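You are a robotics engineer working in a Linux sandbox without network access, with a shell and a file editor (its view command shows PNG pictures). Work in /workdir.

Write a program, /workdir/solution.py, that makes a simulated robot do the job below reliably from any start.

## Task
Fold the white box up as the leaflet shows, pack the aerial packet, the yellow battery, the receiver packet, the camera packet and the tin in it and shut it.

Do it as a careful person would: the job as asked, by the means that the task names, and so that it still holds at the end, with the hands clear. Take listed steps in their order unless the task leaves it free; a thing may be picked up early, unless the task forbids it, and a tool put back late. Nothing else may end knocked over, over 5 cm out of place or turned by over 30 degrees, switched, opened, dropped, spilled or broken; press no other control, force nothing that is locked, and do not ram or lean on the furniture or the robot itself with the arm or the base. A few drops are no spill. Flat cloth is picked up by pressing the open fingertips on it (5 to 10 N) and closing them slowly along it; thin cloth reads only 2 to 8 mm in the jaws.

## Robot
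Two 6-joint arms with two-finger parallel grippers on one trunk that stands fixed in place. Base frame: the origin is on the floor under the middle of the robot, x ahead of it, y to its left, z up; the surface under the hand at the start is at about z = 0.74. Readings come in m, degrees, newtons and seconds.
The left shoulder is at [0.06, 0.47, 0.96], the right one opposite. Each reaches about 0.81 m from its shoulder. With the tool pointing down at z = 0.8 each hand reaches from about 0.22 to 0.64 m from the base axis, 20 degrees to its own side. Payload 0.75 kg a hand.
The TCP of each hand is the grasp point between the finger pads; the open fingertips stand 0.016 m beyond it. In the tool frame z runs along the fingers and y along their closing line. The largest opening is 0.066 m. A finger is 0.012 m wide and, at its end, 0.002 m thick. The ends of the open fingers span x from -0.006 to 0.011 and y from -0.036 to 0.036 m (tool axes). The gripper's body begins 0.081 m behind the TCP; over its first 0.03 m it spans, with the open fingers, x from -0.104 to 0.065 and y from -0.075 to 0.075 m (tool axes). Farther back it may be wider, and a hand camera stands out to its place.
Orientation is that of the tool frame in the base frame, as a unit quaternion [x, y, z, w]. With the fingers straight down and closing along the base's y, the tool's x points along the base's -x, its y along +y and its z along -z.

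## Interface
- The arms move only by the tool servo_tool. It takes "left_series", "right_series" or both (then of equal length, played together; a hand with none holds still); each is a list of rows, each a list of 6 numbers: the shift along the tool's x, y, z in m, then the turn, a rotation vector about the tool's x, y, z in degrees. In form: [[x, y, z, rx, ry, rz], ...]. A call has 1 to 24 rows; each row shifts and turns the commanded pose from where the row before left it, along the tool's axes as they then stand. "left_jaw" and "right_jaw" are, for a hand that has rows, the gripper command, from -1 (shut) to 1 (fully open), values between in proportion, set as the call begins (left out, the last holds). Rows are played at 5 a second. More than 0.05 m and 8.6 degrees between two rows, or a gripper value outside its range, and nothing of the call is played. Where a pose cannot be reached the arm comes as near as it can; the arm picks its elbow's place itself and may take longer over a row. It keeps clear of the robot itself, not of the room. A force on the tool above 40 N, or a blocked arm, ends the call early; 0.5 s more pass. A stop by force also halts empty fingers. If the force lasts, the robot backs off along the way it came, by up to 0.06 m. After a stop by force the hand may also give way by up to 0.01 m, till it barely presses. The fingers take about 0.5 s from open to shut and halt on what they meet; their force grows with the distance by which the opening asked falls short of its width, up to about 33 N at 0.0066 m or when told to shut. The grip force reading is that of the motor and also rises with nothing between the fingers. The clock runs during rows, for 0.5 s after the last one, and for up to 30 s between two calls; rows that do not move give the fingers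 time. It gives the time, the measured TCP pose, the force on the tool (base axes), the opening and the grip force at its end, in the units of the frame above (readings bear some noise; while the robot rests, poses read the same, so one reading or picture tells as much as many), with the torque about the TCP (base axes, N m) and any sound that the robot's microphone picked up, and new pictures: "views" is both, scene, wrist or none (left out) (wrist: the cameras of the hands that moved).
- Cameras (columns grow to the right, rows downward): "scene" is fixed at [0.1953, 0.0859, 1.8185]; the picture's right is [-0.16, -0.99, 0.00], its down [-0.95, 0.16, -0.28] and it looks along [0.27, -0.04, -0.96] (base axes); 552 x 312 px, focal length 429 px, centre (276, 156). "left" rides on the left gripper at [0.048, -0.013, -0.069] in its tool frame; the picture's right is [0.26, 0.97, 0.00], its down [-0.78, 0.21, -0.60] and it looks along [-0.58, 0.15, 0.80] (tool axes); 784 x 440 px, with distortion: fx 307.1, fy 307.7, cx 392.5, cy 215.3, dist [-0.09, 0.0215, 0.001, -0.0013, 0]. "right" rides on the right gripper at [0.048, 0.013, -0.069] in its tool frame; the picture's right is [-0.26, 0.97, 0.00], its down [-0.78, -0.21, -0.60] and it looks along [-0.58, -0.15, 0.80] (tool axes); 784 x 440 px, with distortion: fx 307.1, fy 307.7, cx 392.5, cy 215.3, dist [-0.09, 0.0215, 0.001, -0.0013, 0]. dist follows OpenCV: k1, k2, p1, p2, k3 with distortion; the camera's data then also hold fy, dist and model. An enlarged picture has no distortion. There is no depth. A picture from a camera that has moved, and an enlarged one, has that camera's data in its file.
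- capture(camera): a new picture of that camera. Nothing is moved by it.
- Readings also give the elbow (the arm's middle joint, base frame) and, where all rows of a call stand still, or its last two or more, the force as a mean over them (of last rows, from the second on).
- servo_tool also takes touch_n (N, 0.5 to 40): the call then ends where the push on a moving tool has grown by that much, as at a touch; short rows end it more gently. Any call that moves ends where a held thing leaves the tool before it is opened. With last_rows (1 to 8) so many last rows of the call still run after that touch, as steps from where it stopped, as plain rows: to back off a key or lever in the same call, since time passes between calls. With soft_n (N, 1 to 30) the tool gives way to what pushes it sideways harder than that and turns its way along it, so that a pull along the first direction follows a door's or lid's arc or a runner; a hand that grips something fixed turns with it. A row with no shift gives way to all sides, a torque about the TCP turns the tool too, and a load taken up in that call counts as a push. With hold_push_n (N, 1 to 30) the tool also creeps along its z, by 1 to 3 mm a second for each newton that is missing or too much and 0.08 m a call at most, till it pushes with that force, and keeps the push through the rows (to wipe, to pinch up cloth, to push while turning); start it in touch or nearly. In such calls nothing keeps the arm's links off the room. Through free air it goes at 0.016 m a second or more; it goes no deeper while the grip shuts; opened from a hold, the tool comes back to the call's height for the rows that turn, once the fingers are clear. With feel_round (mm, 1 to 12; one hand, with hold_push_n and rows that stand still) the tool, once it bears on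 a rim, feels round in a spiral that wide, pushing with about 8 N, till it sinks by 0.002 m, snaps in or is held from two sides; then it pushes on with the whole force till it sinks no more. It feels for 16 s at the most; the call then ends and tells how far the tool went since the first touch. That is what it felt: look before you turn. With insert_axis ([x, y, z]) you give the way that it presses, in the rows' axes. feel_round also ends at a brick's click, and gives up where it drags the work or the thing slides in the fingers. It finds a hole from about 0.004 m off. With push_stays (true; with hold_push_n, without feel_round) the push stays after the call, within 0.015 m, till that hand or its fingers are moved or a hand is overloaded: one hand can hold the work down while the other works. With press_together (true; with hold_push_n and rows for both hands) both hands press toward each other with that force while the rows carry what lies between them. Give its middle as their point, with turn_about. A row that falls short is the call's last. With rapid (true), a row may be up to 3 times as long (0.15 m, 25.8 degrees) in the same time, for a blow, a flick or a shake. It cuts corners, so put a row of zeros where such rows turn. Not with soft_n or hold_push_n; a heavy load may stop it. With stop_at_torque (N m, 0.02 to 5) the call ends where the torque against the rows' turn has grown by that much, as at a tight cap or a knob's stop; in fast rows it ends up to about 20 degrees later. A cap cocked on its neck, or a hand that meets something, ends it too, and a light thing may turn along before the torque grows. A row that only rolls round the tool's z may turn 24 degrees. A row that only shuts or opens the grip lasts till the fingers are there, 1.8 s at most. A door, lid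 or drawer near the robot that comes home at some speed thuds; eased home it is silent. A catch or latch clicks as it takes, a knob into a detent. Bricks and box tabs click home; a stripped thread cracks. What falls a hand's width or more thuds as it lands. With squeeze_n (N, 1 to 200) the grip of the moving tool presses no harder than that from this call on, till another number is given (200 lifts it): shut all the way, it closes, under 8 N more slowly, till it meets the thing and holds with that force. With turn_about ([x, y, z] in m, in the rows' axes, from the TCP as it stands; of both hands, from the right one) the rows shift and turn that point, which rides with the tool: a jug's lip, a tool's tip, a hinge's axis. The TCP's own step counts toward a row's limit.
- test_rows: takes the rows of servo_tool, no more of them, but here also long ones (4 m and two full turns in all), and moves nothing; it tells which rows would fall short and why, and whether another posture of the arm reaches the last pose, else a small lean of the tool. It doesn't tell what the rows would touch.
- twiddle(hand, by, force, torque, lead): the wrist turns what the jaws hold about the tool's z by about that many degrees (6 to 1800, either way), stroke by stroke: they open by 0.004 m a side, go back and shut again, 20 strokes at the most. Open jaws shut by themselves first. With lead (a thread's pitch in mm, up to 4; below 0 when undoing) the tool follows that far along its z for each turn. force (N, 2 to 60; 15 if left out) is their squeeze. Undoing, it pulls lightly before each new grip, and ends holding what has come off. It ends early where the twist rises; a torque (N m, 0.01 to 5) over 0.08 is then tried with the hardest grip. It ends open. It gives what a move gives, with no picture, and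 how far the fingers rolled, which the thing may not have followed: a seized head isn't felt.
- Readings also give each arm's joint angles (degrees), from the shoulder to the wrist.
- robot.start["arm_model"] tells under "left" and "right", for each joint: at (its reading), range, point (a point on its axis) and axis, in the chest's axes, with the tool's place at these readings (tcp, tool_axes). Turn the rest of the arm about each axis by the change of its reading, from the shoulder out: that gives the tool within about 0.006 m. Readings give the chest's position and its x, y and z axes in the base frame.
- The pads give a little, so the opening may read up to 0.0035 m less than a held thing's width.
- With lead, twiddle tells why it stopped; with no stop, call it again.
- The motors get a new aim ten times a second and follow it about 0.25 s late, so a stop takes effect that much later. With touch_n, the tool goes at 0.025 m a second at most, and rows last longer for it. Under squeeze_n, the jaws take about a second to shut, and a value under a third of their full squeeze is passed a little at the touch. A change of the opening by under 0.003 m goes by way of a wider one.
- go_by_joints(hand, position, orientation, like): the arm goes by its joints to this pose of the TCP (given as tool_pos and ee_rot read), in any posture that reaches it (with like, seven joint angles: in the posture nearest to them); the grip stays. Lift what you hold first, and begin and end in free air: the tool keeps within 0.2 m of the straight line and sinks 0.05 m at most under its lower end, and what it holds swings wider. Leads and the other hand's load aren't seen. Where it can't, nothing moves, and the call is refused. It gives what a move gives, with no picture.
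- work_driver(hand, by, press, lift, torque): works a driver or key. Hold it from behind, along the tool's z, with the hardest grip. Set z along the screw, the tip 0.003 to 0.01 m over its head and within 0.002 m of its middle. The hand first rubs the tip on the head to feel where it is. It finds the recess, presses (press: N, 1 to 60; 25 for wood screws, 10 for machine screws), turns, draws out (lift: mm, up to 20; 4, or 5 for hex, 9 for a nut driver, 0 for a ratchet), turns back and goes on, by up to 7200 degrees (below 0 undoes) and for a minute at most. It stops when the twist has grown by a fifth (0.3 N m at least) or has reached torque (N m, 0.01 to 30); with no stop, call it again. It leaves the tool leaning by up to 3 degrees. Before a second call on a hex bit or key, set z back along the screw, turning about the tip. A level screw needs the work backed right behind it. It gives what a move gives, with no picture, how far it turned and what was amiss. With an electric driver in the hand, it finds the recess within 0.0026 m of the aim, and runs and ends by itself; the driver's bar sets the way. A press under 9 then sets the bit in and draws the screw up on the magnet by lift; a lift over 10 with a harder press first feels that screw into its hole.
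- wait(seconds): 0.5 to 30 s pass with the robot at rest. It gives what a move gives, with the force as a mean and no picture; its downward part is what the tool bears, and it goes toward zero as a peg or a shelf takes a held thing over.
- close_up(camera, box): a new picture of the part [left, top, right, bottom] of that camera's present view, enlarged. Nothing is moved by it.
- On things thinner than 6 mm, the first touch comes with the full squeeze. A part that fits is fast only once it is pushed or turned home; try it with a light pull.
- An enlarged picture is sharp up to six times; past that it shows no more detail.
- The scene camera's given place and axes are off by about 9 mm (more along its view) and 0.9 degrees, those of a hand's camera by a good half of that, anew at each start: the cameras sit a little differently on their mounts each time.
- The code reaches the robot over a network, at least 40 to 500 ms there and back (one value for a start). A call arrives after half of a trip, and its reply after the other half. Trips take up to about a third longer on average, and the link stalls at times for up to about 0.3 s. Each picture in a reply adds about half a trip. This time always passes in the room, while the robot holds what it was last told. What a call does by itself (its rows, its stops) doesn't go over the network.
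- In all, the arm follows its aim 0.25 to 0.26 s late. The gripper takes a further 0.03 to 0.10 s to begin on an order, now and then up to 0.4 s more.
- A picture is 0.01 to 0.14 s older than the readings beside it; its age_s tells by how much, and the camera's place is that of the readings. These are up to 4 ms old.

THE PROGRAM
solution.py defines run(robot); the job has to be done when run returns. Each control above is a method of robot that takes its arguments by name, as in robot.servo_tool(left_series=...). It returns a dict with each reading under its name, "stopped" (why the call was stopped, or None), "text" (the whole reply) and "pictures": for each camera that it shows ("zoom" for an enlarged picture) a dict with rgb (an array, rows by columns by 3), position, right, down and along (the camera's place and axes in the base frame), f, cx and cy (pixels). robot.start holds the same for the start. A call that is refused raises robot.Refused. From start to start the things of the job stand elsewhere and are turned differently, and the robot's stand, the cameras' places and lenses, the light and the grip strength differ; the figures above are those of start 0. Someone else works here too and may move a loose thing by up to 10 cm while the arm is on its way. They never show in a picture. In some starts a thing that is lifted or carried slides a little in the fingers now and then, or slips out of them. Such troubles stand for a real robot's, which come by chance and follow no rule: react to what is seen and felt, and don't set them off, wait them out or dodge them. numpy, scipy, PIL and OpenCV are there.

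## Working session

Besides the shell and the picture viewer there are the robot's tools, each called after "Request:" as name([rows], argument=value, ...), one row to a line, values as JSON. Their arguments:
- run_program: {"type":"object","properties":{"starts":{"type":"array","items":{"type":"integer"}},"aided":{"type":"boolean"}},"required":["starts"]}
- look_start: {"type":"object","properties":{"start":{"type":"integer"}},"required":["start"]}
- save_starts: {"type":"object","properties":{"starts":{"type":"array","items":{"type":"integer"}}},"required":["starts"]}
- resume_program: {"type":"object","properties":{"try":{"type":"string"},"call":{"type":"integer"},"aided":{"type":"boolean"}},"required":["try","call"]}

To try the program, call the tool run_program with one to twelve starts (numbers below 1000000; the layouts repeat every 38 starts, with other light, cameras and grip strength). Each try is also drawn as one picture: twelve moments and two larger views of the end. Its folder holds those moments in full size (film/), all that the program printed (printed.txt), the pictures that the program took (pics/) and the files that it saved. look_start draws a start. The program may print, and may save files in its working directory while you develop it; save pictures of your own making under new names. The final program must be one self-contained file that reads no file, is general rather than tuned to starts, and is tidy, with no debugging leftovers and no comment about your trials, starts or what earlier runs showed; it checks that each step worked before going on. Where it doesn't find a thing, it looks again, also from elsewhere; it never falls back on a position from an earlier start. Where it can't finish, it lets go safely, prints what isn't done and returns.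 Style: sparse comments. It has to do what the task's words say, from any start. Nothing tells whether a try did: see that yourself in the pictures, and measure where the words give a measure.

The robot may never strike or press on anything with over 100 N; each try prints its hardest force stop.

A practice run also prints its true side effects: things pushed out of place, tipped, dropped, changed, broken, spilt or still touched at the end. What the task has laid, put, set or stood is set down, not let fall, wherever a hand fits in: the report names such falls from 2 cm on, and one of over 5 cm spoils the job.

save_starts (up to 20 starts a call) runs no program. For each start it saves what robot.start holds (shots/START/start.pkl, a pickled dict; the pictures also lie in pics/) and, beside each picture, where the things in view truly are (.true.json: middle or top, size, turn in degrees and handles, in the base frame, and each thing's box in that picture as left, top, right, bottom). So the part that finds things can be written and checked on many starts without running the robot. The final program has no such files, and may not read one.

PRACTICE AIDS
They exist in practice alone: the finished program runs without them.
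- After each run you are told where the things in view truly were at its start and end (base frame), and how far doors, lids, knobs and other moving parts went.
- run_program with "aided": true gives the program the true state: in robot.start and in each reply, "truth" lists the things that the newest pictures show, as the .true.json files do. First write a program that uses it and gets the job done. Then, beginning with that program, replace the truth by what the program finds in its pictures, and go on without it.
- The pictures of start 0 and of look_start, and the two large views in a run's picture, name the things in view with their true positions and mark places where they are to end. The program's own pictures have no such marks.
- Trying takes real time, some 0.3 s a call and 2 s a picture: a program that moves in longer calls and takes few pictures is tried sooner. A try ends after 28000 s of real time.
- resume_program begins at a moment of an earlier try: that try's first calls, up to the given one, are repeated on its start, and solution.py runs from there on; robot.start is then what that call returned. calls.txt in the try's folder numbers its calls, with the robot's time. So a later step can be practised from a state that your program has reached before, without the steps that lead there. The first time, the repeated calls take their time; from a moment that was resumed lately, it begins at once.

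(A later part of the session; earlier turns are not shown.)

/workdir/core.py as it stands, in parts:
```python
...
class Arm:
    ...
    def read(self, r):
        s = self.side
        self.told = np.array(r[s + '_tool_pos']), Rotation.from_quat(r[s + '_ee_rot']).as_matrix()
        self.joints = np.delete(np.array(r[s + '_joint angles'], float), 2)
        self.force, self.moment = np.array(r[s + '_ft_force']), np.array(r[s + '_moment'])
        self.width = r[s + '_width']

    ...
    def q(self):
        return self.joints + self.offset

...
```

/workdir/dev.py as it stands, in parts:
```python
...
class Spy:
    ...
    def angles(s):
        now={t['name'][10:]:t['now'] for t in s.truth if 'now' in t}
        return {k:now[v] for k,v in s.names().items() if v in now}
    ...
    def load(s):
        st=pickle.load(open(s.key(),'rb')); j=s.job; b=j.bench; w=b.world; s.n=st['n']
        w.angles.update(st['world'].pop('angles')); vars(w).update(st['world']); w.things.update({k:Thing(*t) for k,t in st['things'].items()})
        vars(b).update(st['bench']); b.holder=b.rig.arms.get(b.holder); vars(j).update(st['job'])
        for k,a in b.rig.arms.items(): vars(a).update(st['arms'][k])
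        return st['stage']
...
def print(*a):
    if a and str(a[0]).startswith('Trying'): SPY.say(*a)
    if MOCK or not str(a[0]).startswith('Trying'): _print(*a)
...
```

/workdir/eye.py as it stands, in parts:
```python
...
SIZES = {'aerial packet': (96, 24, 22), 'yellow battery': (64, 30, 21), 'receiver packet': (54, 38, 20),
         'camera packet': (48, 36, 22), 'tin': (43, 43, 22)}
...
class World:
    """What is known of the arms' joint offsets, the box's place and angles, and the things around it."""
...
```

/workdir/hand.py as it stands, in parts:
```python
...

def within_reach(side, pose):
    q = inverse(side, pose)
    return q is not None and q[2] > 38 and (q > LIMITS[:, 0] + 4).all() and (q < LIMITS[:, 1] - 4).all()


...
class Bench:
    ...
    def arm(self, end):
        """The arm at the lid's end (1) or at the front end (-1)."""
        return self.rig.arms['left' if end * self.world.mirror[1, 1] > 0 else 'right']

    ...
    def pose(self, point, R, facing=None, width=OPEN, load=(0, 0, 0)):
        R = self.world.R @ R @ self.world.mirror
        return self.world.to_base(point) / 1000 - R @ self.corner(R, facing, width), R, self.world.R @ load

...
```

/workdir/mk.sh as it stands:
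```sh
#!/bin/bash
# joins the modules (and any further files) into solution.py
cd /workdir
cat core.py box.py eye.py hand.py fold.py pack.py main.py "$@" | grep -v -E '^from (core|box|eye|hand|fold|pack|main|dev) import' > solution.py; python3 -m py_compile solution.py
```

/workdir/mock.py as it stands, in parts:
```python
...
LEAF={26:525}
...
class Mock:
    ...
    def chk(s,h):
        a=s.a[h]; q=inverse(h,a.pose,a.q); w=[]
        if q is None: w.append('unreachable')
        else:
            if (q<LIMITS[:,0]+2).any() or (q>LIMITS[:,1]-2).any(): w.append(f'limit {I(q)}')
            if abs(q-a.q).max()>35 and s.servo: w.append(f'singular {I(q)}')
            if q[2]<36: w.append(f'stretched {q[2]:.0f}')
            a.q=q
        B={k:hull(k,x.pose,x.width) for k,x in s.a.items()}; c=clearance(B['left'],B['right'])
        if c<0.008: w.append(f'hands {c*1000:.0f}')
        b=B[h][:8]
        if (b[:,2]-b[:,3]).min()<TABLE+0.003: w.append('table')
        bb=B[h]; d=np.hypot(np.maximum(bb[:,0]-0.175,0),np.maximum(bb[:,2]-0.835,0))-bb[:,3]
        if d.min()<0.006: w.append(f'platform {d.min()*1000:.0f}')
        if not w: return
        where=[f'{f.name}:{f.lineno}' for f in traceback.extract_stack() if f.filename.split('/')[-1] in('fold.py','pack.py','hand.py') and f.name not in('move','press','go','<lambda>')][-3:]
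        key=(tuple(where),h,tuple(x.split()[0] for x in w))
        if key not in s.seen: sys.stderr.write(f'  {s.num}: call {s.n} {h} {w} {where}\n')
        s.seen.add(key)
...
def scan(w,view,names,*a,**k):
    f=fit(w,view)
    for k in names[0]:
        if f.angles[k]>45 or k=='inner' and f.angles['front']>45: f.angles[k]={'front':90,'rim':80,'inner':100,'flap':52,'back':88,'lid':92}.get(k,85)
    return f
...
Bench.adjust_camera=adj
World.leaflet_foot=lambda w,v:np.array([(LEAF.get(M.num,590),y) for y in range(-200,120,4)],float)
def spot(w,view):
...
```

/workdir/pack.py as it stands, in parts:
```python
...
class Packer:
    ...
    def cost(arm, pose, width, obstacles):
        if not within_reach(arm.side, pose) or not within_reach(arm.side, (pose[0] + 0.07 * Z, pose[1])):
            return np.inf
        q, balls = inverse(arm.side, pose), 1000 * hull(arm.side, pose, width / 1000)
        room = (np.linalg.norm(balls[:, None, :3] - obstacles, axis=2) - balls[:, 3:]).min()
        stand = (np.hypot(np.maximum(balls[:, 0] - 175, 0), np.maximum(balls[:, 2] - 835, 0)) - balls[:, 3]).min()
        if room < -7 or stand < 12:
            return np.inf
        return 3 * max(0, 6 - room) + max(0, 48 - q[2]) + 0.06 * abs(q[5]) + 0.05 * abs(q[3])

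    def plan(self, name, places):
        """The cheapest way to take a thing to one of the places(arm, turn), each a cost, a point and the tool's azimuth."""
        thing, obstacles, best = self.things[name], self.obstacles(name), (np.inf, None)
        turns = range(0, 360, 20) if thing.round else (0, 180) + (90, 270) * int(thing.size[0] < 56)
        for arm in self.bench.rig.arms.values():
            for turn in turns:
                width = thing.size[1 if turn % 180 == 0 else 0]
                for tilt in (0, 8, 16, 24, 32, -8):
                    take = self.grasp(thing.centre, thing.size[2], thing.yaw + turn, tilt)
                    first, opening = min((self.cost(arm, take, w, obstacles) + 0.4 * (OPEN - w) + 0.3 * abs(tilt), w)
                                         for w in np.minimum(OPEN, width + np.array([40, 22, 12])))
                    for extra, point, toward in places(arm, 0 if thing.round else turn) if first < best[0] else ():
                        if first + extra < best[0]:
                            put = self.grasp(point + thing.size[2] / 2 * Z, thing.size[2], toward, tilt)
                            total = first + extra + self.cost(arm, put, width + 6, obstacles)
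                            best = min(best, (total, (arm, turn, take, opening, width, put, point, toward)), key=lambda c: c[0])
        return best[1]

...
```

```bash
cd /workdir && python3 - <<'E'
import re
s=open('mock.py').read()
s=s.replace("if f.angles[k]>45 or k=='inner' and f.angles['front']>45:","if f.angles[k]>45 or k in('inner','rim') and f.angles['front']>45:")
open('mock.py','w').write(s)
E
timeout 500 python3 mock.py 9 28 24 2>&1 | tail -30; python3 mock.py 33 -v 2>&1 | head -40; grep things /tmp/mock/log.txt | head -20; python3 - <<'E'
import sys; sys.path.insert(0,'/workdir')
import json
for n in (33,15):
    T={}
    for c in ('left','right','scene'): T.update({t['name']:t for t in json.load(open(f'/workdir/shots/{n}/pics/000_{c}.true.json'))['things']})
    for k,t in T.items():
        if 'centre' in t: print(n,k,t['centre'],t.get('yaw'),t.get('size'))
E
```

```text
  24: call 475 left ['hands 5'] ['pack:213', 'park:91', 'let_go:113']
9 calls 624 time 950 pictures 55 cpu 8 [] transfers 5
28 calls 651 time 989 pictures 57 cpu 10 [] transfers 6
24 calls 679 time 1023 pictures 60 cpu 10 ['no truth for tin', 'no truth for tin'] transfers 7
   0 == find the blank and the things t=0
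  40 == make room for the folding t=40
  62 transfer receiver packet True [166 433 10]
  84 transfer aerial packet True [294 337 11]
  84 transfer camera packet False [217 60 11]
  84 transfer camera packet False [217 60 11]
  84 transfer camera packet False [217 60 11]
  84 transfer camera packet False [217 60 11]
  84 transfer camera packet False [217 60 11]
  84 transfer camera packet False [217 60 11]
  84 transfer camera packet False [217 60 11]
  84 transfer camera packet False [217 60 11]
  84 transfer camera packet False [217 60 11]
  84 transfer camera packet False [217 60 11]
  84 FAILED Trouble('no room could be made for the folding') clear:201 < run:123
33 calls 85 time 101 pictures 15 cpu 4 [] transfers 0
   0 == find the blank and the things t=0
  32   things rec [339 286]-27
  36   things yel [334 -473]159 | tin [299 -583]-25
  40   things aer [567 172]43 | rec [339 286]-27 | cam [605 72]-84
  43   things aer [567 172]43 | rec [339 286]-27 | cam [605 72]-84
  62   things rec [340 340]-25
  65   things aer [567 172]43
  84   things aer [500 340]-16
33 white box [0.468, -0.106, 0.741] 37.0 [0.203, 0.163, 0.003]
33 aerial packet [0.567, 0.172, 0.751] 43.0 [0.096, 0.024, 0.022]
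33 yellow battery [0.334, -0.473, 0.75] 159.0 [0.067, 0.03, 0.021]
33 receiver packet [0.339, 0.286, 0.75] -27.0 [0.054, 0.038, 0.02]
33 camera packet [0.605, 0.072, 0.751] -84.0 [0.048, 0.036, 0.022]
33 tin [0.299, -0.583, 0.751] -25.0 [0.043, 0.043, 0.022]
33 white box left front ear [0.434, -0.268, 0.741] None None
33 white box left side [0.368, -0.182, 0.741] None None
33 white box inner wall [0.565, -0.233, 0.741] None None
33 white box wall top [0.549, -0.212, 0.741] None None
33 white box front wall [0.532, -0.19, 0.741] None None
33 white box left back ear [0.305, -0.098, 0.741] None None
33 white box right front ear [0.633, -0.115, 0.741] None None
15 white box [0.437, -0.12, 0.741] 28.0 [0.203, 0.163, 0.003]
15 aerial packet [0.347, 0.349, 0.751] -1.0 [0.096, 0.024, 0.022]
15 yellow battery [0.391, -0.36, 0.75] -28.0 [0.067, 0.03, 0.021]
15 receiver packet [0.605, 0.168, 0.75] -102.0 [0.054, 0.038, 0.02]
15 camera packet [0.676, 0.132, 0.751] -112.0 [0.048, 0.036, 0.022]
15 tin [0.5, -0.49, 0.751] -134.0 [0.043, 0.043, 0.022]
15 white box left side [0.325, -0.178, 0.741] None None
15 white box left front ear [0.375, -0.273, 0.741] None None
15 white box front wall [0.486, -0.214, 0.741] None None
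15 white box wall top [0.499, -0.238, 0.741] None None
15 white box left back ear [0.277, -0.085, 0.741] None None
15 white box inner wall [0.511, -0.262, 0.741] None None
15 white box back wall [0.388, -0.026, 0.741] None None
15 white box right side [0.548, -0.062, 0.741] None None
15 white box right front ear [0.598, -0.157, 0.741] None None
```

```bash
cd /workdir && python3 - <<'E'
s=open('pack.py').read()
s=s.replace("for tilt in (0, 8, 16, 24, 32, -8):","for tilt in (0, 8, 16, 24, 32, 40, 46, -8):")
s=s.replace("""        if not within_reach(arm.side, pose) or not within_reach(arm.side, (pose[0] + 0.07 * Z, pose[1])):
            return np.inf""","""        if not all(within_reach(arm.side, (pose[0] + height * Z, pose[1]), 32) for height in (0, 0.075)):
            return np.inf""")
open('pack.py','w').write(s)
s=open('hand.py').read()
s=s.replace("def within_reach(side, pose):","def within_reach(side, pose, bend=38):").replace("q[2] > 38 and","q[2] > bend and")
open('hand.py','w').write(s)
s=open('mock.py').read()
s=s.replace("World.leaflet_foot=lambda w,v:np.array([(LEAF.get(M.num,590),y) for y in range(-200,120,4)],float)",
"""def foot(w,v):
    x=max([LEAF.get(M.num,590)]+[t['centre'][0]*1000+60 for k,t in M.T.items() if k in SIZES and -0.22<t['centre'][1]<0.16])
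    return np.array([(x,y) for y in range(-200,120,4)],float)
World.leaflet_foot=foot""").replace("if q[2]<36","if q[2]<31")
open('mock.py','w').write(s)
E
(python3 mock.py 33 15 29 30 31 32 2>&1 | tail -30) & (python3 mock.py 34 35 36 37 26 2>&1 | tail -30); wait; ./mk.sh dev.py
```

```text
  26: call 239 right ['platform 6'] ['fold_side:128', 'fold:103', 'meet:48']
  26: call 240 right ['platform -3'] ['fold_side:128', 'fold:103', 'meet:51']
  26: call 243 right ['platform -6'] ['fold_side:128', 'fold:103', 'meet:57']
  26: call 244 right ['platform -2'] ['fold_side:128', 'fold:104', 'pry:64']
  26: call 251 right ['platform 2'] ['fold_side:128', 'fold:107', 'leave:78']
  26: call 271 left ['hands 2'] ['station:264', 'slide:270', 'let_go:113']
  26: call 556 right ['hands 8'] ['station:264', 'slide:270', 'let_go:113']
34 calls 677 time 1023 pictures 60 cpu 10 [] transfers 7
35 calls 700 time 1057 pictures 62 cpu 13 [] transfers 8
36 calls 672 time 1012 pictures 60 cpu 11 [] transfers 7
37 calls 694 time 1044 pictures 62 cpu 10 [] transfers 8
26 calls 865 time 1293 pictures 75 cpu 14 [] transfers 9
  30: call 477 left ['hands 5'] ['pack:213', 'park:91', 'let_go:113']
  31: call 510 left ['singular [4 5 155 25 5 -32]'] ['attempt:188', 'pack_one:208', 'transfer:123']
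33 calls 85 time 101 pictures 15 cpu 5 ["  84 FAILED Trouble('no room could be made for the folding') clear:201 < run:123"] transfers 12
15 calls 710 time 1062 pictures 65 cpu 10 [] transfers 9
29 calls 679 time 1021 pictures 61 cpu 11 ['no truth for receiver packet'] transfers 7
30 calls 682 time 1025 pictures 62 cpu 10 [] transfers 7
31 calls 699 time 1049 pictures 62 cpu 12 [] transfers 8
32 calls 678 time 1021 pictures 61 cpu 12 [] transfers 7
```

Request:
run_program(starts=[4,9,24,13,20,31], aided=true)

```text
start 4: the program ran to its end; ended at 1155 s after 832 calls; force stops 1, the hardest at 40 N; side effects: none; picture: runs/056_start4/film.png
truly, at the start (base frame, m): white box middle [0.39, -0.062, 0.741], turned 30.0 degrees; aerial packet middle [0.468, 0.285, 0.751], turned 86.0 degrees; white box inside top [0.389, -0.061, 0.743], turned 30.0 degrees; yellow battery middle [0.448, -0.33, 0.75], turned -164.0 degrees; receiver packet middle [0.296, 0.417, 0.75], turned -54.0 degrees; camera packet middle [0.442, 0.44, 0.751], turned 147.0 degrees; tin middle [0.609, -0.253, 0.751], turned -76.0 degrees; white box right lid wing middle [0.384, 0.177, 0.741], turned to 0.0 degrees (shut 90.0, open 0.0); white box left side middle [0.282, -0.126, 0.741], turned to 0.0 degrees (shut 90.0, open 0.0); white box right back ear middle [0.445, 0.092, 0.741], turned to 0.0 degrees (shut 90.0, open 0.0); white box lid middle [0.286, 0.116, 0.741], turned to -0.0 degrees (shut 90.0, open 0.0); white box front wall middle [0.444, -0.153, 0.741], turned to -0.0 degrees (shut 90.0, open 0.0); white box left front ear middle [0.336, -0.218, 0.741], turned to -0.0 degrees (shut 90.0, open 0.0); white box back wall middle [0.337, 0.029, 0.741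], turned to -0.0 degrees (shut 90.0, open 0.0); white box lid flap middle [0.237, 0.199, 0.741], turned to 0.0 degrees (shut 90.0, open 0.0); white box left back ear middle [0.229, -0.035, 0.741], turned to 0.0 degrees (shut 90.0, open 0.0)
truly, at the end (base frame, m): white box middle [0.403, -0.066, 0.741], turned -2.0 degrees; aerial packet middle [0.397, -0.066, 0.754], turned 87.0 degrees; white box inside top [0.403, -0.065, 0.743], turned -2.0 degrees; yellow battery middle [0.455, -0.094, 0.753], turned -91.0 degrees; receiver packet middle [0.348, -0.094, 0.753], turned 89.0 degrees; camera packet middle [0.351, -0.029, 0.754], turned 88.0 degrees; tin middle [0.459, -0.029, 0.754], turned -2.0 degrees; white box wall top middle [0.4, -0.145, 0.79], turned to 79.5 degrees (shut 90.0, open 0.0); white box lid flap middle [0.414, 0.228, 0.757], turned to 51.1 degrees (shut 90.0, open 0.0); white box front wall middle [0.4, -0.148, 0.766], turned to 89.5 degrees (shut 90.0, open 0.0); white box inner wall middle [0.4, -0.141, 0.767], turned to 99.5 degrees (shut 90.0, open 0.0); white box left lid wing middle [0.313, 0.146, 0.76], turned to 87.4 degrees (shut 90.0, open 0.0); white box lid middle [0.411, 0.14, 0.742], turned to -0.0 degrees (shut 90.0, open 0.0); white box right lid wing middle [0.507, 0.139, 0.76], turned to 93.2 degrees (shut 90.0, open 0.0); white box left side middle [0.301, -0.063, 0.766], turned to 88.7 degrees (shut 90.0, open 0.0); white box right side middle [0.505, -0.07, 0.766], turned to 88.7 degrees (shut 90.0, open 0.0)
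truly, parts that move: white box right lid wing turns from 90 (shut) to 0 (open) degrees: 0 at the start, 0 to 159.2 on the way, 93.2 at the end; white box left side turns from 90 (shut) to 0 (open) degrees: 0 at the start, 0 to 138.7 on the way, 88.7 at the end; white box right back ear turns from 90 (shut) to 0 (open) degrees: 0 at the start, -9.6 to 160.1 on the way, 83 at the end; white box lid turns from 90 (shut) to 0 (open) degrees: -0 at the start, -0.2 to 0.1 on the way, -0 at the end; white box front wall turns from 90 (shut) to 0 (open) degrees: -0 at the start, -0.1 to 91.5 on the way, 89.5 at the end; white box left front ear turns from 90 (shut) to 0 (open) degrees: -0 at the start, -8.7 to 163.4 on the way, 89.6 at the end; white box back wall turns from 90 (shut) to 0 (open) degrees: -0 at the start, -0.1 to 0.3 on the way, 0 at the end; white box lid flap turns from 90 (shut) to 0 (open) degrees: 0 at the start, -0.1 to 103.1 on the way, 51.1 at the end
 832 FAILED Trouble('no place to look from') gaze:1014 < wide_view:1021 < search:1530 < pack:1724 < run:1942

start 9: the program ran to its end; ended at 1132 s after 793 calls; force stops 0; side effects: none; picture: runs/056_start9/film.png
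truly, at the start (base frame, m): white box middle [0.406, -0.065, 0.741], turned -5.0 degrees; aerial packet middle [0.555, 0.364, 0.751], turned 133.0 degrees; white box inside top [0.407, -0.064, 0.743], turned -5.0 degrees; yellow battery middle [0.314, -0.41, 0.75], turned 108.0 degrees; receiver packet middle [0.301, 0.372, 0.75], turned -95.0 degrees; camera packet middle [0.367, 0.508, 0.751], turned -70.0 degrees; tin middle [0.48, -0.374, 0.751], turned -159.0 degrees; white box lid flap middle [0.432, 0.236, 0.741], turned to 0.0 degrees (shut 90.0, open 0.0); white box lid middle [0.424, 0.14, 0.741], turned to 0.0 degrees (shut 90.0, open 0.0); white box left lid wing middle [0.309, 0.153, 0.741], turned to 0.0 degrees (shut 90.0, open 0.0); white box right lid wing middle [0.539, 0.134, 0.741], turned to 0.0 degrees (shut 90.0, open 0.0); white box left front ear middle [0.272, -0.162, 0.741], turned to -0.0 degrees (shut 90.0, open 0.0); white box back wall middle [0.415, 0.04, 0.741], turned to -0.0 degrees (shut 90.0, open 0.0); white box front wall middle [0.397, -0.171, 0.741], turned to -0.0 degrees (shut 90.0, open 0.0); white box wall top middle [0.395, -0.198, 0.741], turned to -0.0 degrees (shut 90.0, open 0.0); white box left side middle [0.281, -0.055, 0.741], turned to 0.0 degrees (shut 90.0, open 0.0)
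truly, at the end (base frame, m): white box middle [0.416, -0.059, 0.741], turned 0.0 degrees; white box inside top [0.416, -0.058, 0.743], turned 0.0 degrees; tin middle [0.472, -0.018, 0.754], turned -76.0 degrees; white box wall top middle [0.416, -0.138, 0.79], turned to 80.8 degrees (shut 90.0, open 0.0); white box front wall middle [0.416, -0.141, 0.766], turned to 89.5 degrees (shut 90.0, open 0.0); white box inner wall middle [0.416, -0.134, 0.767], turned to 98.3 degrees (shut 90.0, open 0.0); white box lid flap middle [0.416, -0.129, 0.763], turned to 84.9 degrees (shut 90.0, open 0.0); white box lid middle [0.416, -0.052, 0.786], turned to 94.8 degrees (shut 90.0, open 0.0); white box left side middle [0.315, -0.059, 0.766], turned to 89.6 degrees (shut 90.0, open 0.0); white box left lid wing middle [0.32, -0.055, 0.768], turned to 90.7 degrees (shut 90.0, open 0.0); white box right lid wing middle [0.512, -0.054, 0.768], turned to 93.0 degrees (shut 90.0, open 0.0); white box back wall middle [0.416, 0.023, 0.766], turned to 87.6 degrees (shut 90.0, open 0.0); white box right side middle [0.518, -0.059, 0.766], turned to 89.6 degrees (shut 90.0, open 0.0); white box right back ear middle [0.491, 0.019, 0.766], turned to 89.8 degrees (shut 90.0, open 0.0); leaflet middle [0.701, -0.015, 0.873], turned -84.0 degrees
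truly, parts that move: white box lid flap turns from 90 (shut) to 0 (open) degrees: 0 at the start, -0.1 to 110.2 on the way, 84.9 at the end; white box lid turns from 90 (shut) to 0 (open) degrees: 0 at the start, -0.3 to 94.8 on the way, 94.8 at the end; white box left lid wing turns from 90 (shut) to 0 (open) degrees: 0 at the start, 0 to 155.9 on the way, 90.7 at the end; white box right lid wing turns from 90 (shut) to 0 (open) degrees: 0 at the start, 0 to 160.1 on the way, 93 at the end; white box left front ear turns from 90 (shut) to 0 (open) degrees: -0 at the start, -14.5 to 165 on the way, 89.6 at the end; white box back wall turns from 90 (shut) to 0 (open) degrees: -0 at the start, -0.1 to 90.6 on the way, 87.6 at the end; white box front wall turns from 90 (shut) to 0 (open) degrees: -0 at the start, -0 to 90.7 on the way, 89.5 at the end; white box wall top turns from 90 (shut) to 0 (open) degrees: -0 at the start, -0.1 to 97.9 on the way, 80.8 at the end
 780   TRACK FAILED
 792 FAILED Trouble('it would not stay') ensure:1753 < lid:1800 < run:1942

start 24: the program ran to its end; ended at 1025 s after 535 calls; force stops 0; side effects: none; picture: runs/056_start24/film.png
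truly, at the start (base frame, m): white box middle [0.412, -0.004, 0.741], turned 156.0 degrees; aerial packet middle [0.514, 0.416, 0.751], turned -180.0 degrees; white box inside top [0.411, -0.006, 0.743], turned 156.0 degrees; yellow battery middle [0.54, -0.279, 0.75], turned 3.0 degrees; receiver packet middle [0.35, 0.418, 0.75], turned -70.0 degrees; camera packet middle [0.561, 0.234, 0.751], turned 0.0 degrees; white box right front ear middle [0.342, 0.145, 0.741], turned to -0.0 degrees (shut 90.0, open 0.0); white box inner wall middle [0.478, 0.141, 0.741], turned to -0.0 degrees (shut 90.0, open 0.0); white box back wall middle [0.368, -0.101, 0.741], turned to -0.0 degrees (shut 90.0, open 0.0); white box wall top middle [0.467, 0.117, 0.741], turned to -0.0 degrees (shut 90.0, open 0.0); white box lid middle [0.326, -0.192, 0.741], turned to 0.0 degrees (shut 90.0, open 0.0); white box front wall middle [0.455, 0.092, 0.741], turned to -0.0 degrees (shut 90.0, open 0.0); white box right back ear middle [0.254, -0.048, 0.741], turned to 0.0 degrees (shut 90.0, open 0.0); white box right lid wing middle [0.22, -0.147, 0.741], turned to 0.0 degrees (shut 90.0, open 0.0); white box left back ear middle [0.482, -0.152, 0.741], turned to 0.0 degrees (shut 90.0, open 0.0); white box right side middle [0.297, 0.048, 0.741], turned to 0.0 degrees (shut 90.0, open 0.0)
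truly, at the end (base frame, m): white box middle [0.404, 0.066, 0.741], turned -180.0 degrees; aerial packet middle [0.514, 0.416, 0.751], turned -180.0 degrees; white box inside top [0.404, 0.064, 0.743], turned -180.0 degrees; yellow battery middle [0.422, -0.355, 0.75], turned 17.0 degrees; receiver packet middle [0.35, 0.418, 0.75], turned -70.0 degrees; camera packet middle [0.513, 0.344, 0.751], turned -16.0 degrees; tin middle [0.528, -0.368, 0.751], turned -152.0 degrees; white box wall top middle [0.403, 0.177, 0.783], turned to 34.0 degrees (shut 90.0, open 0.0); white box inner wall middle [0.403, 0.155, 0.795], turned to 72.2 degrees (shut 90.0, open 0.0); white box lid flap middle [0.405, -0.237, 0.742], turned to 0.0 degrees (shut 90.0, open 0.0); white box front wall middle [0.403, 0.162, 0.761], turned to 51.8 degrees (shut 90.0, open 0.0); white box right front ear middle [0.329, 0.144, 0.768], turned to 88.6 degrees (shut 90.0, open 0.0); white box lid middle [0.405, -0.141, 0.742], turned to -0.0 degrees (shut 90.0, open 0.0); white box right lid wing middle [0.289, -0.144, 0.742], turned to 0.5 degrees (shut 90.0, open 0.0); white box left front ear middle [0.479, 0.146, 0.769], turned to 87.1 degrees (shut 90.0, open 0.0); white box right side middle [0.3, 0.065, 0.766], turned to 84.5 degrees (shut 90.0, open 0.0)
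truly, parts that move: white box right front ear turns from 90 (shut) to 0 (open) degrees: -0 at the start, -13.9 to 159.3 on the way, 88.6 at the end; white box inner wall turns from 90 (shut) to 0 (open) degrees: -0 at the start, -1.5 to 122.4 on the way, 72.2 at the end; white box back wall turns from 90 (shut) to 0 (open) degrees: -0 at the start, -0 to 7.1 on the way, 0 at the end; white box wall top turns from 90 (shut) to 0 (open) degrees: -0 at the start, -0.1 to 60.8 on the way, 34 at the end; white box lid turns from 90 (shut) to 0 (open) degrees: 0 at the start, -0.3 to 0 on the way, -0 at the end; white box front wall turns from 90 (shut) to 0 (open) degrees: -0 at the start, -0 to 91.6 on the way, 51.8 at the end; white box right back ear turns from 90 (shut) to 0 (open) degrees: 0 at the start, -13.9 to 165.3 on the way, 89.7 at the end; white box right lid wing turns from 90 (shut) to 0 (open) degrees: 0 at the start, 0 to 0.6 on the way, 0.5 at the end
 531 FAILED Trouble('it would not stay') ensure:1753 < front:1779 < run:1942

start 13: the program ran to its end; ended at 892 s after 534 calls; force stops 0; side effects: none; picture: runs/056_start13/film.png
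truly, at the start (base frame, m): white box middle [0.358, 0.034, 0.741], turned 1.0 degrees; aerial packet middle [0.31, 0.456, 0.751], turned -83.0 degrees; white box inside top [0.358, 0.036, 0.743], turned 1.0 degrees; yellow battery middle [0.54, -0.193, 0.75], turned -65.0 degrees; receiver packet middle [0.563, 0.361, 0.75], turned 23.0 degrees; camera packet middle [0.471, 0.482, 0.751], turned -92.0 degrees; tin middle [0.388, -0.363, 0.751], turned 84.0 degrees; white box left front ear middle [0.235, -0.076, 0.741], turned to -0.0 degrees (shut 90.0, open 0.0); white box left side middle [0.232, 0.031, 0.741], turned to 0.0 degrees (shut 90.0, open 0.0); white box front wall middle [0.36, -0.072, 0.741], turned to -0.0 degrees (shut 90.0, open 0.0); white box wall top middle [0.361, -0.099, 0.741], turned to -0.0 degrees (shut 90.0, open 0.0); white box inner wall middle [0.361, -0.126, 0.741], turned to -0.0 degrees (shut 90.0, open 0.0); white box lid flap middle [0.351, 0.336, 0.741], turned to 0.0 degrees (shut 90.0, open 0.0); white box right lid wing middle [0.468, 0.246, 0.741], turned to 0.0 degrees (shut 90.0, open 0.0); white box left back ear middle [0.23, 0.136, 0.741], turned to 0.0 degrees (shut 90.0, open 0.0); white box back wall middle [0.355, 0.14, 0.741], turned to -0.0 degrees (shut 90.0, open 0.0)
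truly, at the end (base frame, m): white box middle [0.409, -0.058, 0.741], turned 4.0 degrees; aerial packet middle [0.31, 0.456, 0.751], turned -83.0 degrees; white box inside top [0.409, -0.057, 0.743], turned 4.0 degrees; yellow battery middle [0.519, -0.32, 0.75], turned -160.0 degrees; tin middle [0.38, -0.401, 0.751], turned 98.0 degrees; white box wall top middle [0.417, -0.17, 0.783], turned to 34.3 degrees (shut 90.0, open 0.0); white box inner wall middle [0.416, -0.148, 0.795], turned to 71.7 degrees (shut 90.0, open 0.0); white box lid flap middle [0.388, 0.243, 0.742], turned to 0.0 degrees (shut 90.0, open 0.0); white box left front ear middle [0.341, -0.143, 0.768], turned to 88.0 degrees (shut 90.0, open 0.0); white box front wall middle [0.416, -0.155, 0.76], turned to 51.6 degrees (shut 90.0, open 0.0); white box lid middle [0.395, 0.147, 0.741], turned to -0.0 degrees (shut 90.0, open 0.0); white box left lid wing middle [0.279, 0.142, 0.742], turned to 0.0 degrees (shut 90.0, open 0.0); white box right front ear middle [0.49, -0.132, 0.769], turned to 88.7 degrees (shut 90.0, open 0.0); white box left side middle [0.306, -0.066, 0.766], turned to 85.0 degrees (shut 90.0, open 0.0); white box right lid wing middle [0.51, 0.159, 0.742], turned to 0.1 degrees (shut 90.0, open 0.0); white box back wall middle [0.402, 0.047, 0.741], turned to 0.0 degrees (shut 90.0, open 0.0)
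truly, parts that move: white box left front ear turns from 90 (shut) to 0 (open) degrees: -0 at the start, -15.9 to 166 on the way, 88 at the end; white box left side turns from 90 (shut) to 0 (open) degrees: 0 at the start, 0 to 141.8 on the way, 85 at the end; white box front wall turns from 90 (shut) to 0 (open) degrees: -0 at the start, -0 to 91.6 on the way, 51.6 at the end; white box wall top turns from 90 (shut) to 0 (open) degrees: -0 at the start, -0.1 to 61.1 on the way, 34.3 at the end; white box inner wall turns from 90 (shut) to 0 (open) degrees: -0 at the start, -0.2 to 121.7 on the way, 71.7 at the end; white box lid flap turns from 90 (shut) to 0 (open) degrees: 0 at the start, -0.1 to 0 on the way, 0 at the end; white box right lid wing turns from 90 (shut) to 0 (open) degrees: 0 at the start, 0 to 0.1 on the way, 0.1 at the end; white box left back ear turns from 90 (shut) to 0 (open) degrees: 0 at the start, -15.8 to 162.2 on the way, 88.3 at the end
 530 FAILED Trouble('it would not stay') ensure:1753 < front:1779 < run:1942

start 20: the program ran to its end; ended at 1197 s after 692 calls; force stops 1, the hardest at 46 N; side effects: none; picture: runs/056_start20/film.png
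truly, at the start (base frame, m): white box middle [0.342, -0.096, 0.741], turned 26.0 degrees; aerial packet middle [0.391, 0.242, 0.751], turned -58.0 degrees; white box inside top [0.341, -0.094, 0.743], turned 26.0 degrees; yellow battery middle [0.442, -0.307, 0.75], turned -167.0 degrees; receiver packet middle [0.296, 0.43, 0.75], turned 128.0 degrees; camera packet middle [0.288, 0.289, 0.751], turned 160.0 degrees; tin middle [0.53, -0.382, 0.751], turned 85.0 degrees; white box right lid wing middle [0.354, 0.143, 0.741], turned to 0.0 degrees (shut 90.0, open 0.0); white box right back ear middle [0.409, 0.054, 0.741], turned to 0.0 degrees (shut 90.0, open 0.0); white box lid middle [0.252, 0.09, 0.741], turned to -0.0 degrees (shut 90.0, open 0.0); white box lid flap middle [0.21, 0.176, 0.741], turned to 0.0 degrees (shut 90.0, open 0.0); white box back wall middle [0.296, -0.001, 0.741], turned to -0.0 degrees (shut 90.0, open 0.0); white box left side middle [0.229, -0.151, 0.741], turned to 0.0 degrees (shut 90.0, open 0.0); white box left back ear middle [0.183, -0.056, 0.741], turned to 0.0 degrees (shut 90.0, open 0.0); white box right side middle [0.455, -0.041, 0.741], turned to 0.0 degrees (shut 90.0, open 0.0); white box front wall middle [0.388, -0.191, 0.741], turned to -0.0 degrees (shut 90.0, open 0.0)
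truly, at the end (base frame, m): white box middle [0.414, -0.051, 0.741], turned 2.0 degrees; aerial packet middle [0.383, 0.342, 0.751], turned -22.0 degrees; white box inside top [0.414, -0.049, 0.743], turned 2.0 degrees; yellow battery middle [0.424, -0.402, 0.75], turned -168.0 degrees; receiver packet middle [0.296, 0.43, 0.75], turned 128.0 degrees; tin middle [0.53, -0.382, 0.751], turned 85.0 degrees; white box wall top middle [0.417, -0.163, 0.782], turned to 32.8 degrees (shut 90.0, open 0.0); white box inner wall middle [0.416, -0.142, 0.795], turned to 72.8 degrees (shut 90.0, open 0.0); white box lid flap middle [0.406, 0.251, 0.742], turned to 0.0 degrees (shut 90.0, open 0.0); white box left front ear middle [0.342, -0.132, 0.768], turned to 89.0 degrees (shut 90.0, open 0.0); white box front wall middle [0.417, -0.148, 0.76], turned to 51.0 degrees (shut 90.0, open 0.0); white box lid middle [0.408, 0.155, 0.742], turned to -0.0 degrees (shut 90.0, open 0.0); white box left lid wing middle [0.293, 0.155, 0.742], turned to 0.4 degrees (shut 90.0, open 0.0); white box right front ear middle [0.492, -0.128, 0.769], turned to 87.0 degrees (shut 90.0, open 0.0); white box right lid wing middle [0.524, 0.162, 0.742], turned to 0.1 degrees (shut 90.0, open 0.0); white box left side middle [0.31, -0.054, 0.766], turned to 85.2 degrees (shut 90.0, open 0.0)
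truly, parts that move: white box right lid wing turns from 90 (shut) to 0 (open) degrees: 0 at the start, 0 to 0.1 on the way, 0.1 at the end; white box right back ear turns from 90 (shut) to 0 (open) degrees: 0 at the start, -8.5 to 161 on the way, 86.9 at the end; white box lid turns from 90 (shut) to 0 (open) degrees: -0 at the start, -0.4 to -0 on the way, -0 at the end; white box lid flap turns from 90 (shut) to 0 (open) degrees: 0 at the start, -0.1 to 0 on the way, 0 at the end; white box back wall turns from 90 (shut) to 0 (open) degrees: -0 at the start, -0 to 8.9 on the way, 0 at the end; white box left side turns from 90 (shut) to 0 (open) degrees: 0 at the start, 0 to 142.3 on the way, 85.2 at the end; white box left back ear turns from 90 (shut) to 0 (open) degrees: 0 at the start, -17.5 to 165.7 on the way, 89.1 at the end; white box right side turns from 90 (shut) to 0 (open) degrees: 0 at the start, 0 to 138.6 on the way, 82.9 at the end
 141   TRACK FAILED
 688 FAILED Trouble('it would not stay') ensure:1753 < front:1779 < run:1942

start 31: the program ran to its end; ended at 963 s after 679 calls; force stops 1, the hardest at 40 N; side effects: none; picture: runs/056_start31/film.png
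truly, at the start (base frame, m): white box middle [0.322, -0.138, 0.741], turned 11.0 degrees; aerial packet middle [0.303, 0.448, 0.751], turned -11.0 degrees; white box inside top [0.322, -0.137, 0.743], turned 11.0 degrees; yellow battery middle [0.504, -0.418, 0.75], turned 165.0 degrees; receiver packet middle [0.443, 0.185, 0.75], turned 58.0 degrees; camera packet middle [0.53, 0.219, 0.751], turned -149.0 degrees; tin middle [0.535, -0.274, 0.751], turned 82.0 degrees; white box lid flap middle [0.264, 0.158, 0.741], turned to 0.0 degrees (shut 90.0, open 0.0); white box lid middle [0.283, 0.064, 0.741], turned to -0.0 degrees (shut 90.0, open 0.0); white box right lid wing middle [0.395, 0.089, 0.741], turned to 0.0 degrees (shut 90.0, open 0.0); white box back wall middle [0.302, -0.034, 0.741], turned to -0.0 degrees (shut 90.0, open 0.0); white box left lid wing middle [0.169, 0.045, 0.741], turned to 0.0 degrees (shut 90.0, open 0.0); white box right back ear middle [0.425, -0.011, 0.741], turned to 0.0 degrees (shut 90.0, open 0.0); white box left side middle [0.199, -0.162, 0.741], turned to 0.0 degrees (shut 90.0, open 0.0); white box left back ear middle [0.179, -0.059, 0.741], turned to 0.0 degrees (shut 90.0, open 0.0); white box front wall middle [0.342, -0.242, 0.741], turned to -0.0 degrees (shut 90.0, open 0.0)
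truly, at the end (base frame, m): white box middle [0.399, -0.045, 0.741], turned 0.0 degrees; white box inside top [0.399, -0.043, 0.743], turned 0.0 degrees; yellow battery middle [0.504, -0.418, 0.75], turned 165.0 degrees; camera packet middle [0.513, 0.341, 0.751], turned 164.0 degrees; tin middle [0.515, -0.339, 0.751], turned 78.0 degrees; white box inner wall middle [0.399, -0.14, 0.8], turned to 71.3 degrees (shut 90.0, open 0.0); white box wall top middle [0.399, -0.157, 0.783], turned to 19.4 degrees (shut 90.0, open 0.0); white box lid flap middle [0.398, 0.257, 0.742], turned to 0.0 degrees (shut 90.0, open 0.0); white box front wall middle [0.399, -0.142, 0.761], turned to 51.8 degrees (shut 90.0, open 0.0); white box left front ear middle [0.324, -0.125, 0.768], turned to 85.8 degrees (shut 90.0, open 0.0); white box lid middle [0.398, 0.161, 0.742], turned to -0.0 degrees (shut 90.0, open 0.0); white box left lid wing middle [0.283, 0.164, 0.742], turned to 0.5 degrees (shut 90.0, open 0.0); white box right front ear middle [0.474, -0.124, 0.769], turned to 87.4 degrees (shut 90.0, open 0.0); white box right lid wing middle [0.514, 0.164, 0.742], turned to 0.0 degrees (shut 90.0, open 0.0); white box back wall middle [0.398, 0.061, 0.742], turned to 0.0 degrees (shut 90.0, open 0.0); white box left side middle [0.295, -0.045, 0.766], turned to 85.0 degrees (shut 90.0, open 0.0)
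truly, parts that move: white box lid flap turns from 90 (shut) to 0 (open) degrees: 0 at the start, -0.1 to 0 on the way, 0 at the end; white box lid turns from 90 (shut) to 0 (open) degrees: -0 at the start, -0.2 to -0 on the way, -0 at the end; white box right lid wing turns from 90 (shut) to 0 (open) degrees: 0 at the start, 0 to 0.1 on the way, 0 at the end; white box back wall turns from 90 (shut) to 0 (open) degrees: -0 at the start, -0 to 4.5 on the way, 0 at the end; white box left lid wing turns from 90 (shut) to 0 (open) degrees: 0 at the start, 0 to 0.5 on the way, 0.5 at the end; white box right back ear turns from 90 (shut) to 0 (open) degrees: 0 at the start, -8.9 to 164.7 on the way, 86 at the end; white box left side turns from 90 (shut) to 0 (open) degrees: 0 at the start, 0 to 142 on the way, 85 at the end; white box left back ear turns from 90 (shut) to 0 (open) degrees: 0 at the start, -16.2 to 162.1 on the way, 87.4 at the end
 677 FAILED Trouble('it would not stay') ensure:1753 < front:1779 < run:1942
```

```bash
cd /workdir
for s in 4 9 13 20 24 31; do echo "--- $s"; grep -E "==|Trying|!!|>>|FAILED|<<<|pry.*False" runs/056_start$s/log.txt | grep -v "left the tool" | cut -c1-130; done
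```

```text
--- 4
   0 == find the blank and the things t=0
  40 == make room for the folding t=48
  89 == fold the sides up t=112
 103 !! stopped in row 3 (left hand): the force on the tool passed its limit at 40 N (the readings are from 
 103 Trying again: stopped in row 3 (left hand): the force on the tool passed its limit at 40 N (the readings are from after the s
 111 survey FS=57(0) <<<
 220 pry near side (11, 20) False turned 14 push 11 FS=83
 262 == turn the ears in t=368
 358 == lock the front wall t=528
 386 pry front (12, 35) False turned 31 push 14 rim=14 inner=-2 NS=83 NFE=86 NBE=87 FS=82 FFE=86 FBE=83
 414 >> heard: click, click
 421 == fold the wings up t=622
 557 == fold the flap up t=798
 586 pry flap (17, 20) False turned 15 push 21 inner=100 NS=89 NBE=87 NW=88 FS=89 FBE=83 FW=93
 607 pry flap (19, 20) False turned 16 push 24 inner=100 flap=2 NS=89 NBE=87 NW=88 FS=89 FBE=83 FW=93
 649 == pack the things t=899
 832 FAILED Trouble('no place to look from') gaze:1014 < wide_view:1021 < search:1530 < pack:1724 < run:1942
--- 9
   0 == find the blank and the things t=0
  36 == make room for the folding t=42
  37 == fold the sides up t=44
 120 pry near side (11, 20) False turned 13 push 10 FS=83
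 137 pry near side (13, 20) False turned 15 push 12 FS=83
 177 == turn the ears in t=245
 272 == lock the front wall t=404
 302 pry front (12, 35) False turned 34 push 15 rim=11 inner=-1 NS=83 NFE=87 NBE=88 FS=82 FFE=88 FBE=86
 369 >> heard: click, click
 376 == fold the wings up t=559
 472 pry near wing (13, 20) False turned 16 push 13 NS=89 NBE=88 NW=2 FS=89 FBE=86 FW=94
 513 == fold the flap up t=738
 566 == pack the things t=800
 709 == shut the lid t=998
 780   TRACK FAILED
 792 FAILED Trouble('it would not stay') ensure:1753 < lid:1800 < run:1942
--- 13
   0 == find the blank and the things t=0
  52 == make room for the folding t=74
  64 Trying again: the tin was not gripped
 120 == fold the sides up t=175
 253 == turn the ears in t=393
 349 == lock the front wall t=568
 379 pry front (12, 35) False turned 29 push 14 front=12 rim=36 inner=14 NS=83 NFE=88 NBE=89 FFE=89 FBE=88
 414 survey front=53(52) rim=43(34) inner=61(70) <<<
 452 survey front=53(52) rim=44(34) inner=62(71) <<<
 490 survey front=54(52) rim=43(34) inner=61(71) <<<
 530 survey front=53(52) rim=44(34) inner=62(72) <<<
 530 FAILED Trouble('it would not stay') ensure:1753 < front:1779 < run:1942
--- 20
   0 == find the blank and the things t=0
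  40 == make room for the folding t=60
 118 == fold the sides up t=177
 141   TRACK FAILED
 258 pry near side (11, 20) False turned 15 push 13 FS=82
 276 pry near side (13, 20) False turned 17 push 16 NS=1 FS=82
 316 == turn the ears in t=519
 427 survey NS=93(94) NBE=90(150) <<<
 427 == lock the front wall t=730
 454 pry front (12, 35) False turned 19 push 9 front=1 rim=-1 inner=-1 NS=85 NFE=93 NBE=90 FFE=87 FBE=88
 469 pry front (14, 35) False turned 21 push 14 front=1 rim=-1 inner=-1 NS=85 NFE=93 NBE=90 FFE=87 FBE=88
 484 pry front (10, 35) False turned 19 push 8 front=1 rim=-1 NS=85 NFE=93 NBE=90 FFE=87 FBE=88
 501 pry front (16, 35) False turned 21 push 16 rim=42 inner=15 NS=85 NFE=93 NBE=90 FFE=87 FBE=88
 539 survey front=53(52) rim=44(33) inner=74(71) <<<
 573 !! stopped in row 4 (left hand): the force on the tool passed its limit at 46 N (the readings are from 
 573 Trying again: stopped in row 4 (left hand): the force on the tool passed its limit at 46 N (the readings are from after the s
 581 survey front=53(52) rim=44(12) inner=50(72) <<<
 639 !! stopped in row 4 (right hand): the arm was blocked; the commanded pose is now the measured one
 639 Trying again: stopped in row 4 (right hand): the arm was blocked; the commanded pose is now the measured one
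 647 survey front=49(52) rim=45(0) inner=28(72) <<<
 688 survey front=53(52) rim=44(33) inner=62(73) <<<
 688 FAILED Trouble('it would not stay') ensure:1753 < front:1779 < run:1942
--- 24
   0 == find the blank and the things t=0
  44 == make room for the folding t=72
  94 == fold the sides up t=153
 203 == turn the ears in t=367
 312 == lock the front wall t=586
 340 pry front (12, 35) False turned 30 push 13 rim=11 inner=-2 NS=82 NFE=89 NBE=90 FS=81 FFE=87 FBE=88
 417 survey front=53(52) rim=44 inner=62(70) <<<
 471 !! stopped in row 4 (left hand): the arm was blocked; the commanded pose is now the measured one
 471 Trying again: stopped in row 4 (left hand): the arm was blocked; the commanded pose is now the measured one
 479 survey front=56(52) rim=47(17) inner=29(72) <<<
 531 survey front=53(52) rim=44(34) inner=62(72) <<<
 531 FAILED Trouble('it would not stay') ensure:1753 < front:1779 < run:1942
--- 31
   0 == find the blank and the things t=0
  44 == make room for the folding t=52
 159 == fold the sides up t=196
 222 pry far side (14, 20) False turned 13 push 3 
 241 pry far side (16, 20) False turned 16 push 6 
 260 pry far side (12, 20) False turned 16 push 9 
 273 !! stopped in row 3 (left hand): the force on the tool passed its limit at 40 N (the readings are from 
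 273 Trying again: stopped in row 3 (left hand): the force on the tool passed its limit at 40 N (the readings are from after the s
 391 == turn the ears in t=505
 486 == lock the front wall t=662
 514 pry front (12, 35) False turned 30 push 14 front=14 rim=37 inner=14 NS=82 NFE=86 NBE=88 FFE=87 FBE=86
 557 survey front=53(52) rim=43(34) inner=61(70) <<<
 595 survey front=53(52) rim=44(34) inner=62(71) <<<
 634 survey front=53(52) rim=44(34) inner=62(71) <<<
 669 !! stopped in row 4 (right hand): the arm was blocked; the commanded pose is now the measured one
 669 Trying again: stopped in row 4 (right hand): the arm was blocked; the commanded pose is now the measured one
 677 survey front=54(52) rim=44(19) inner=49(71) <<<
 677 FAILED Trouble('it would not stay') ensure:1753 < front:1779 < run:1942
```

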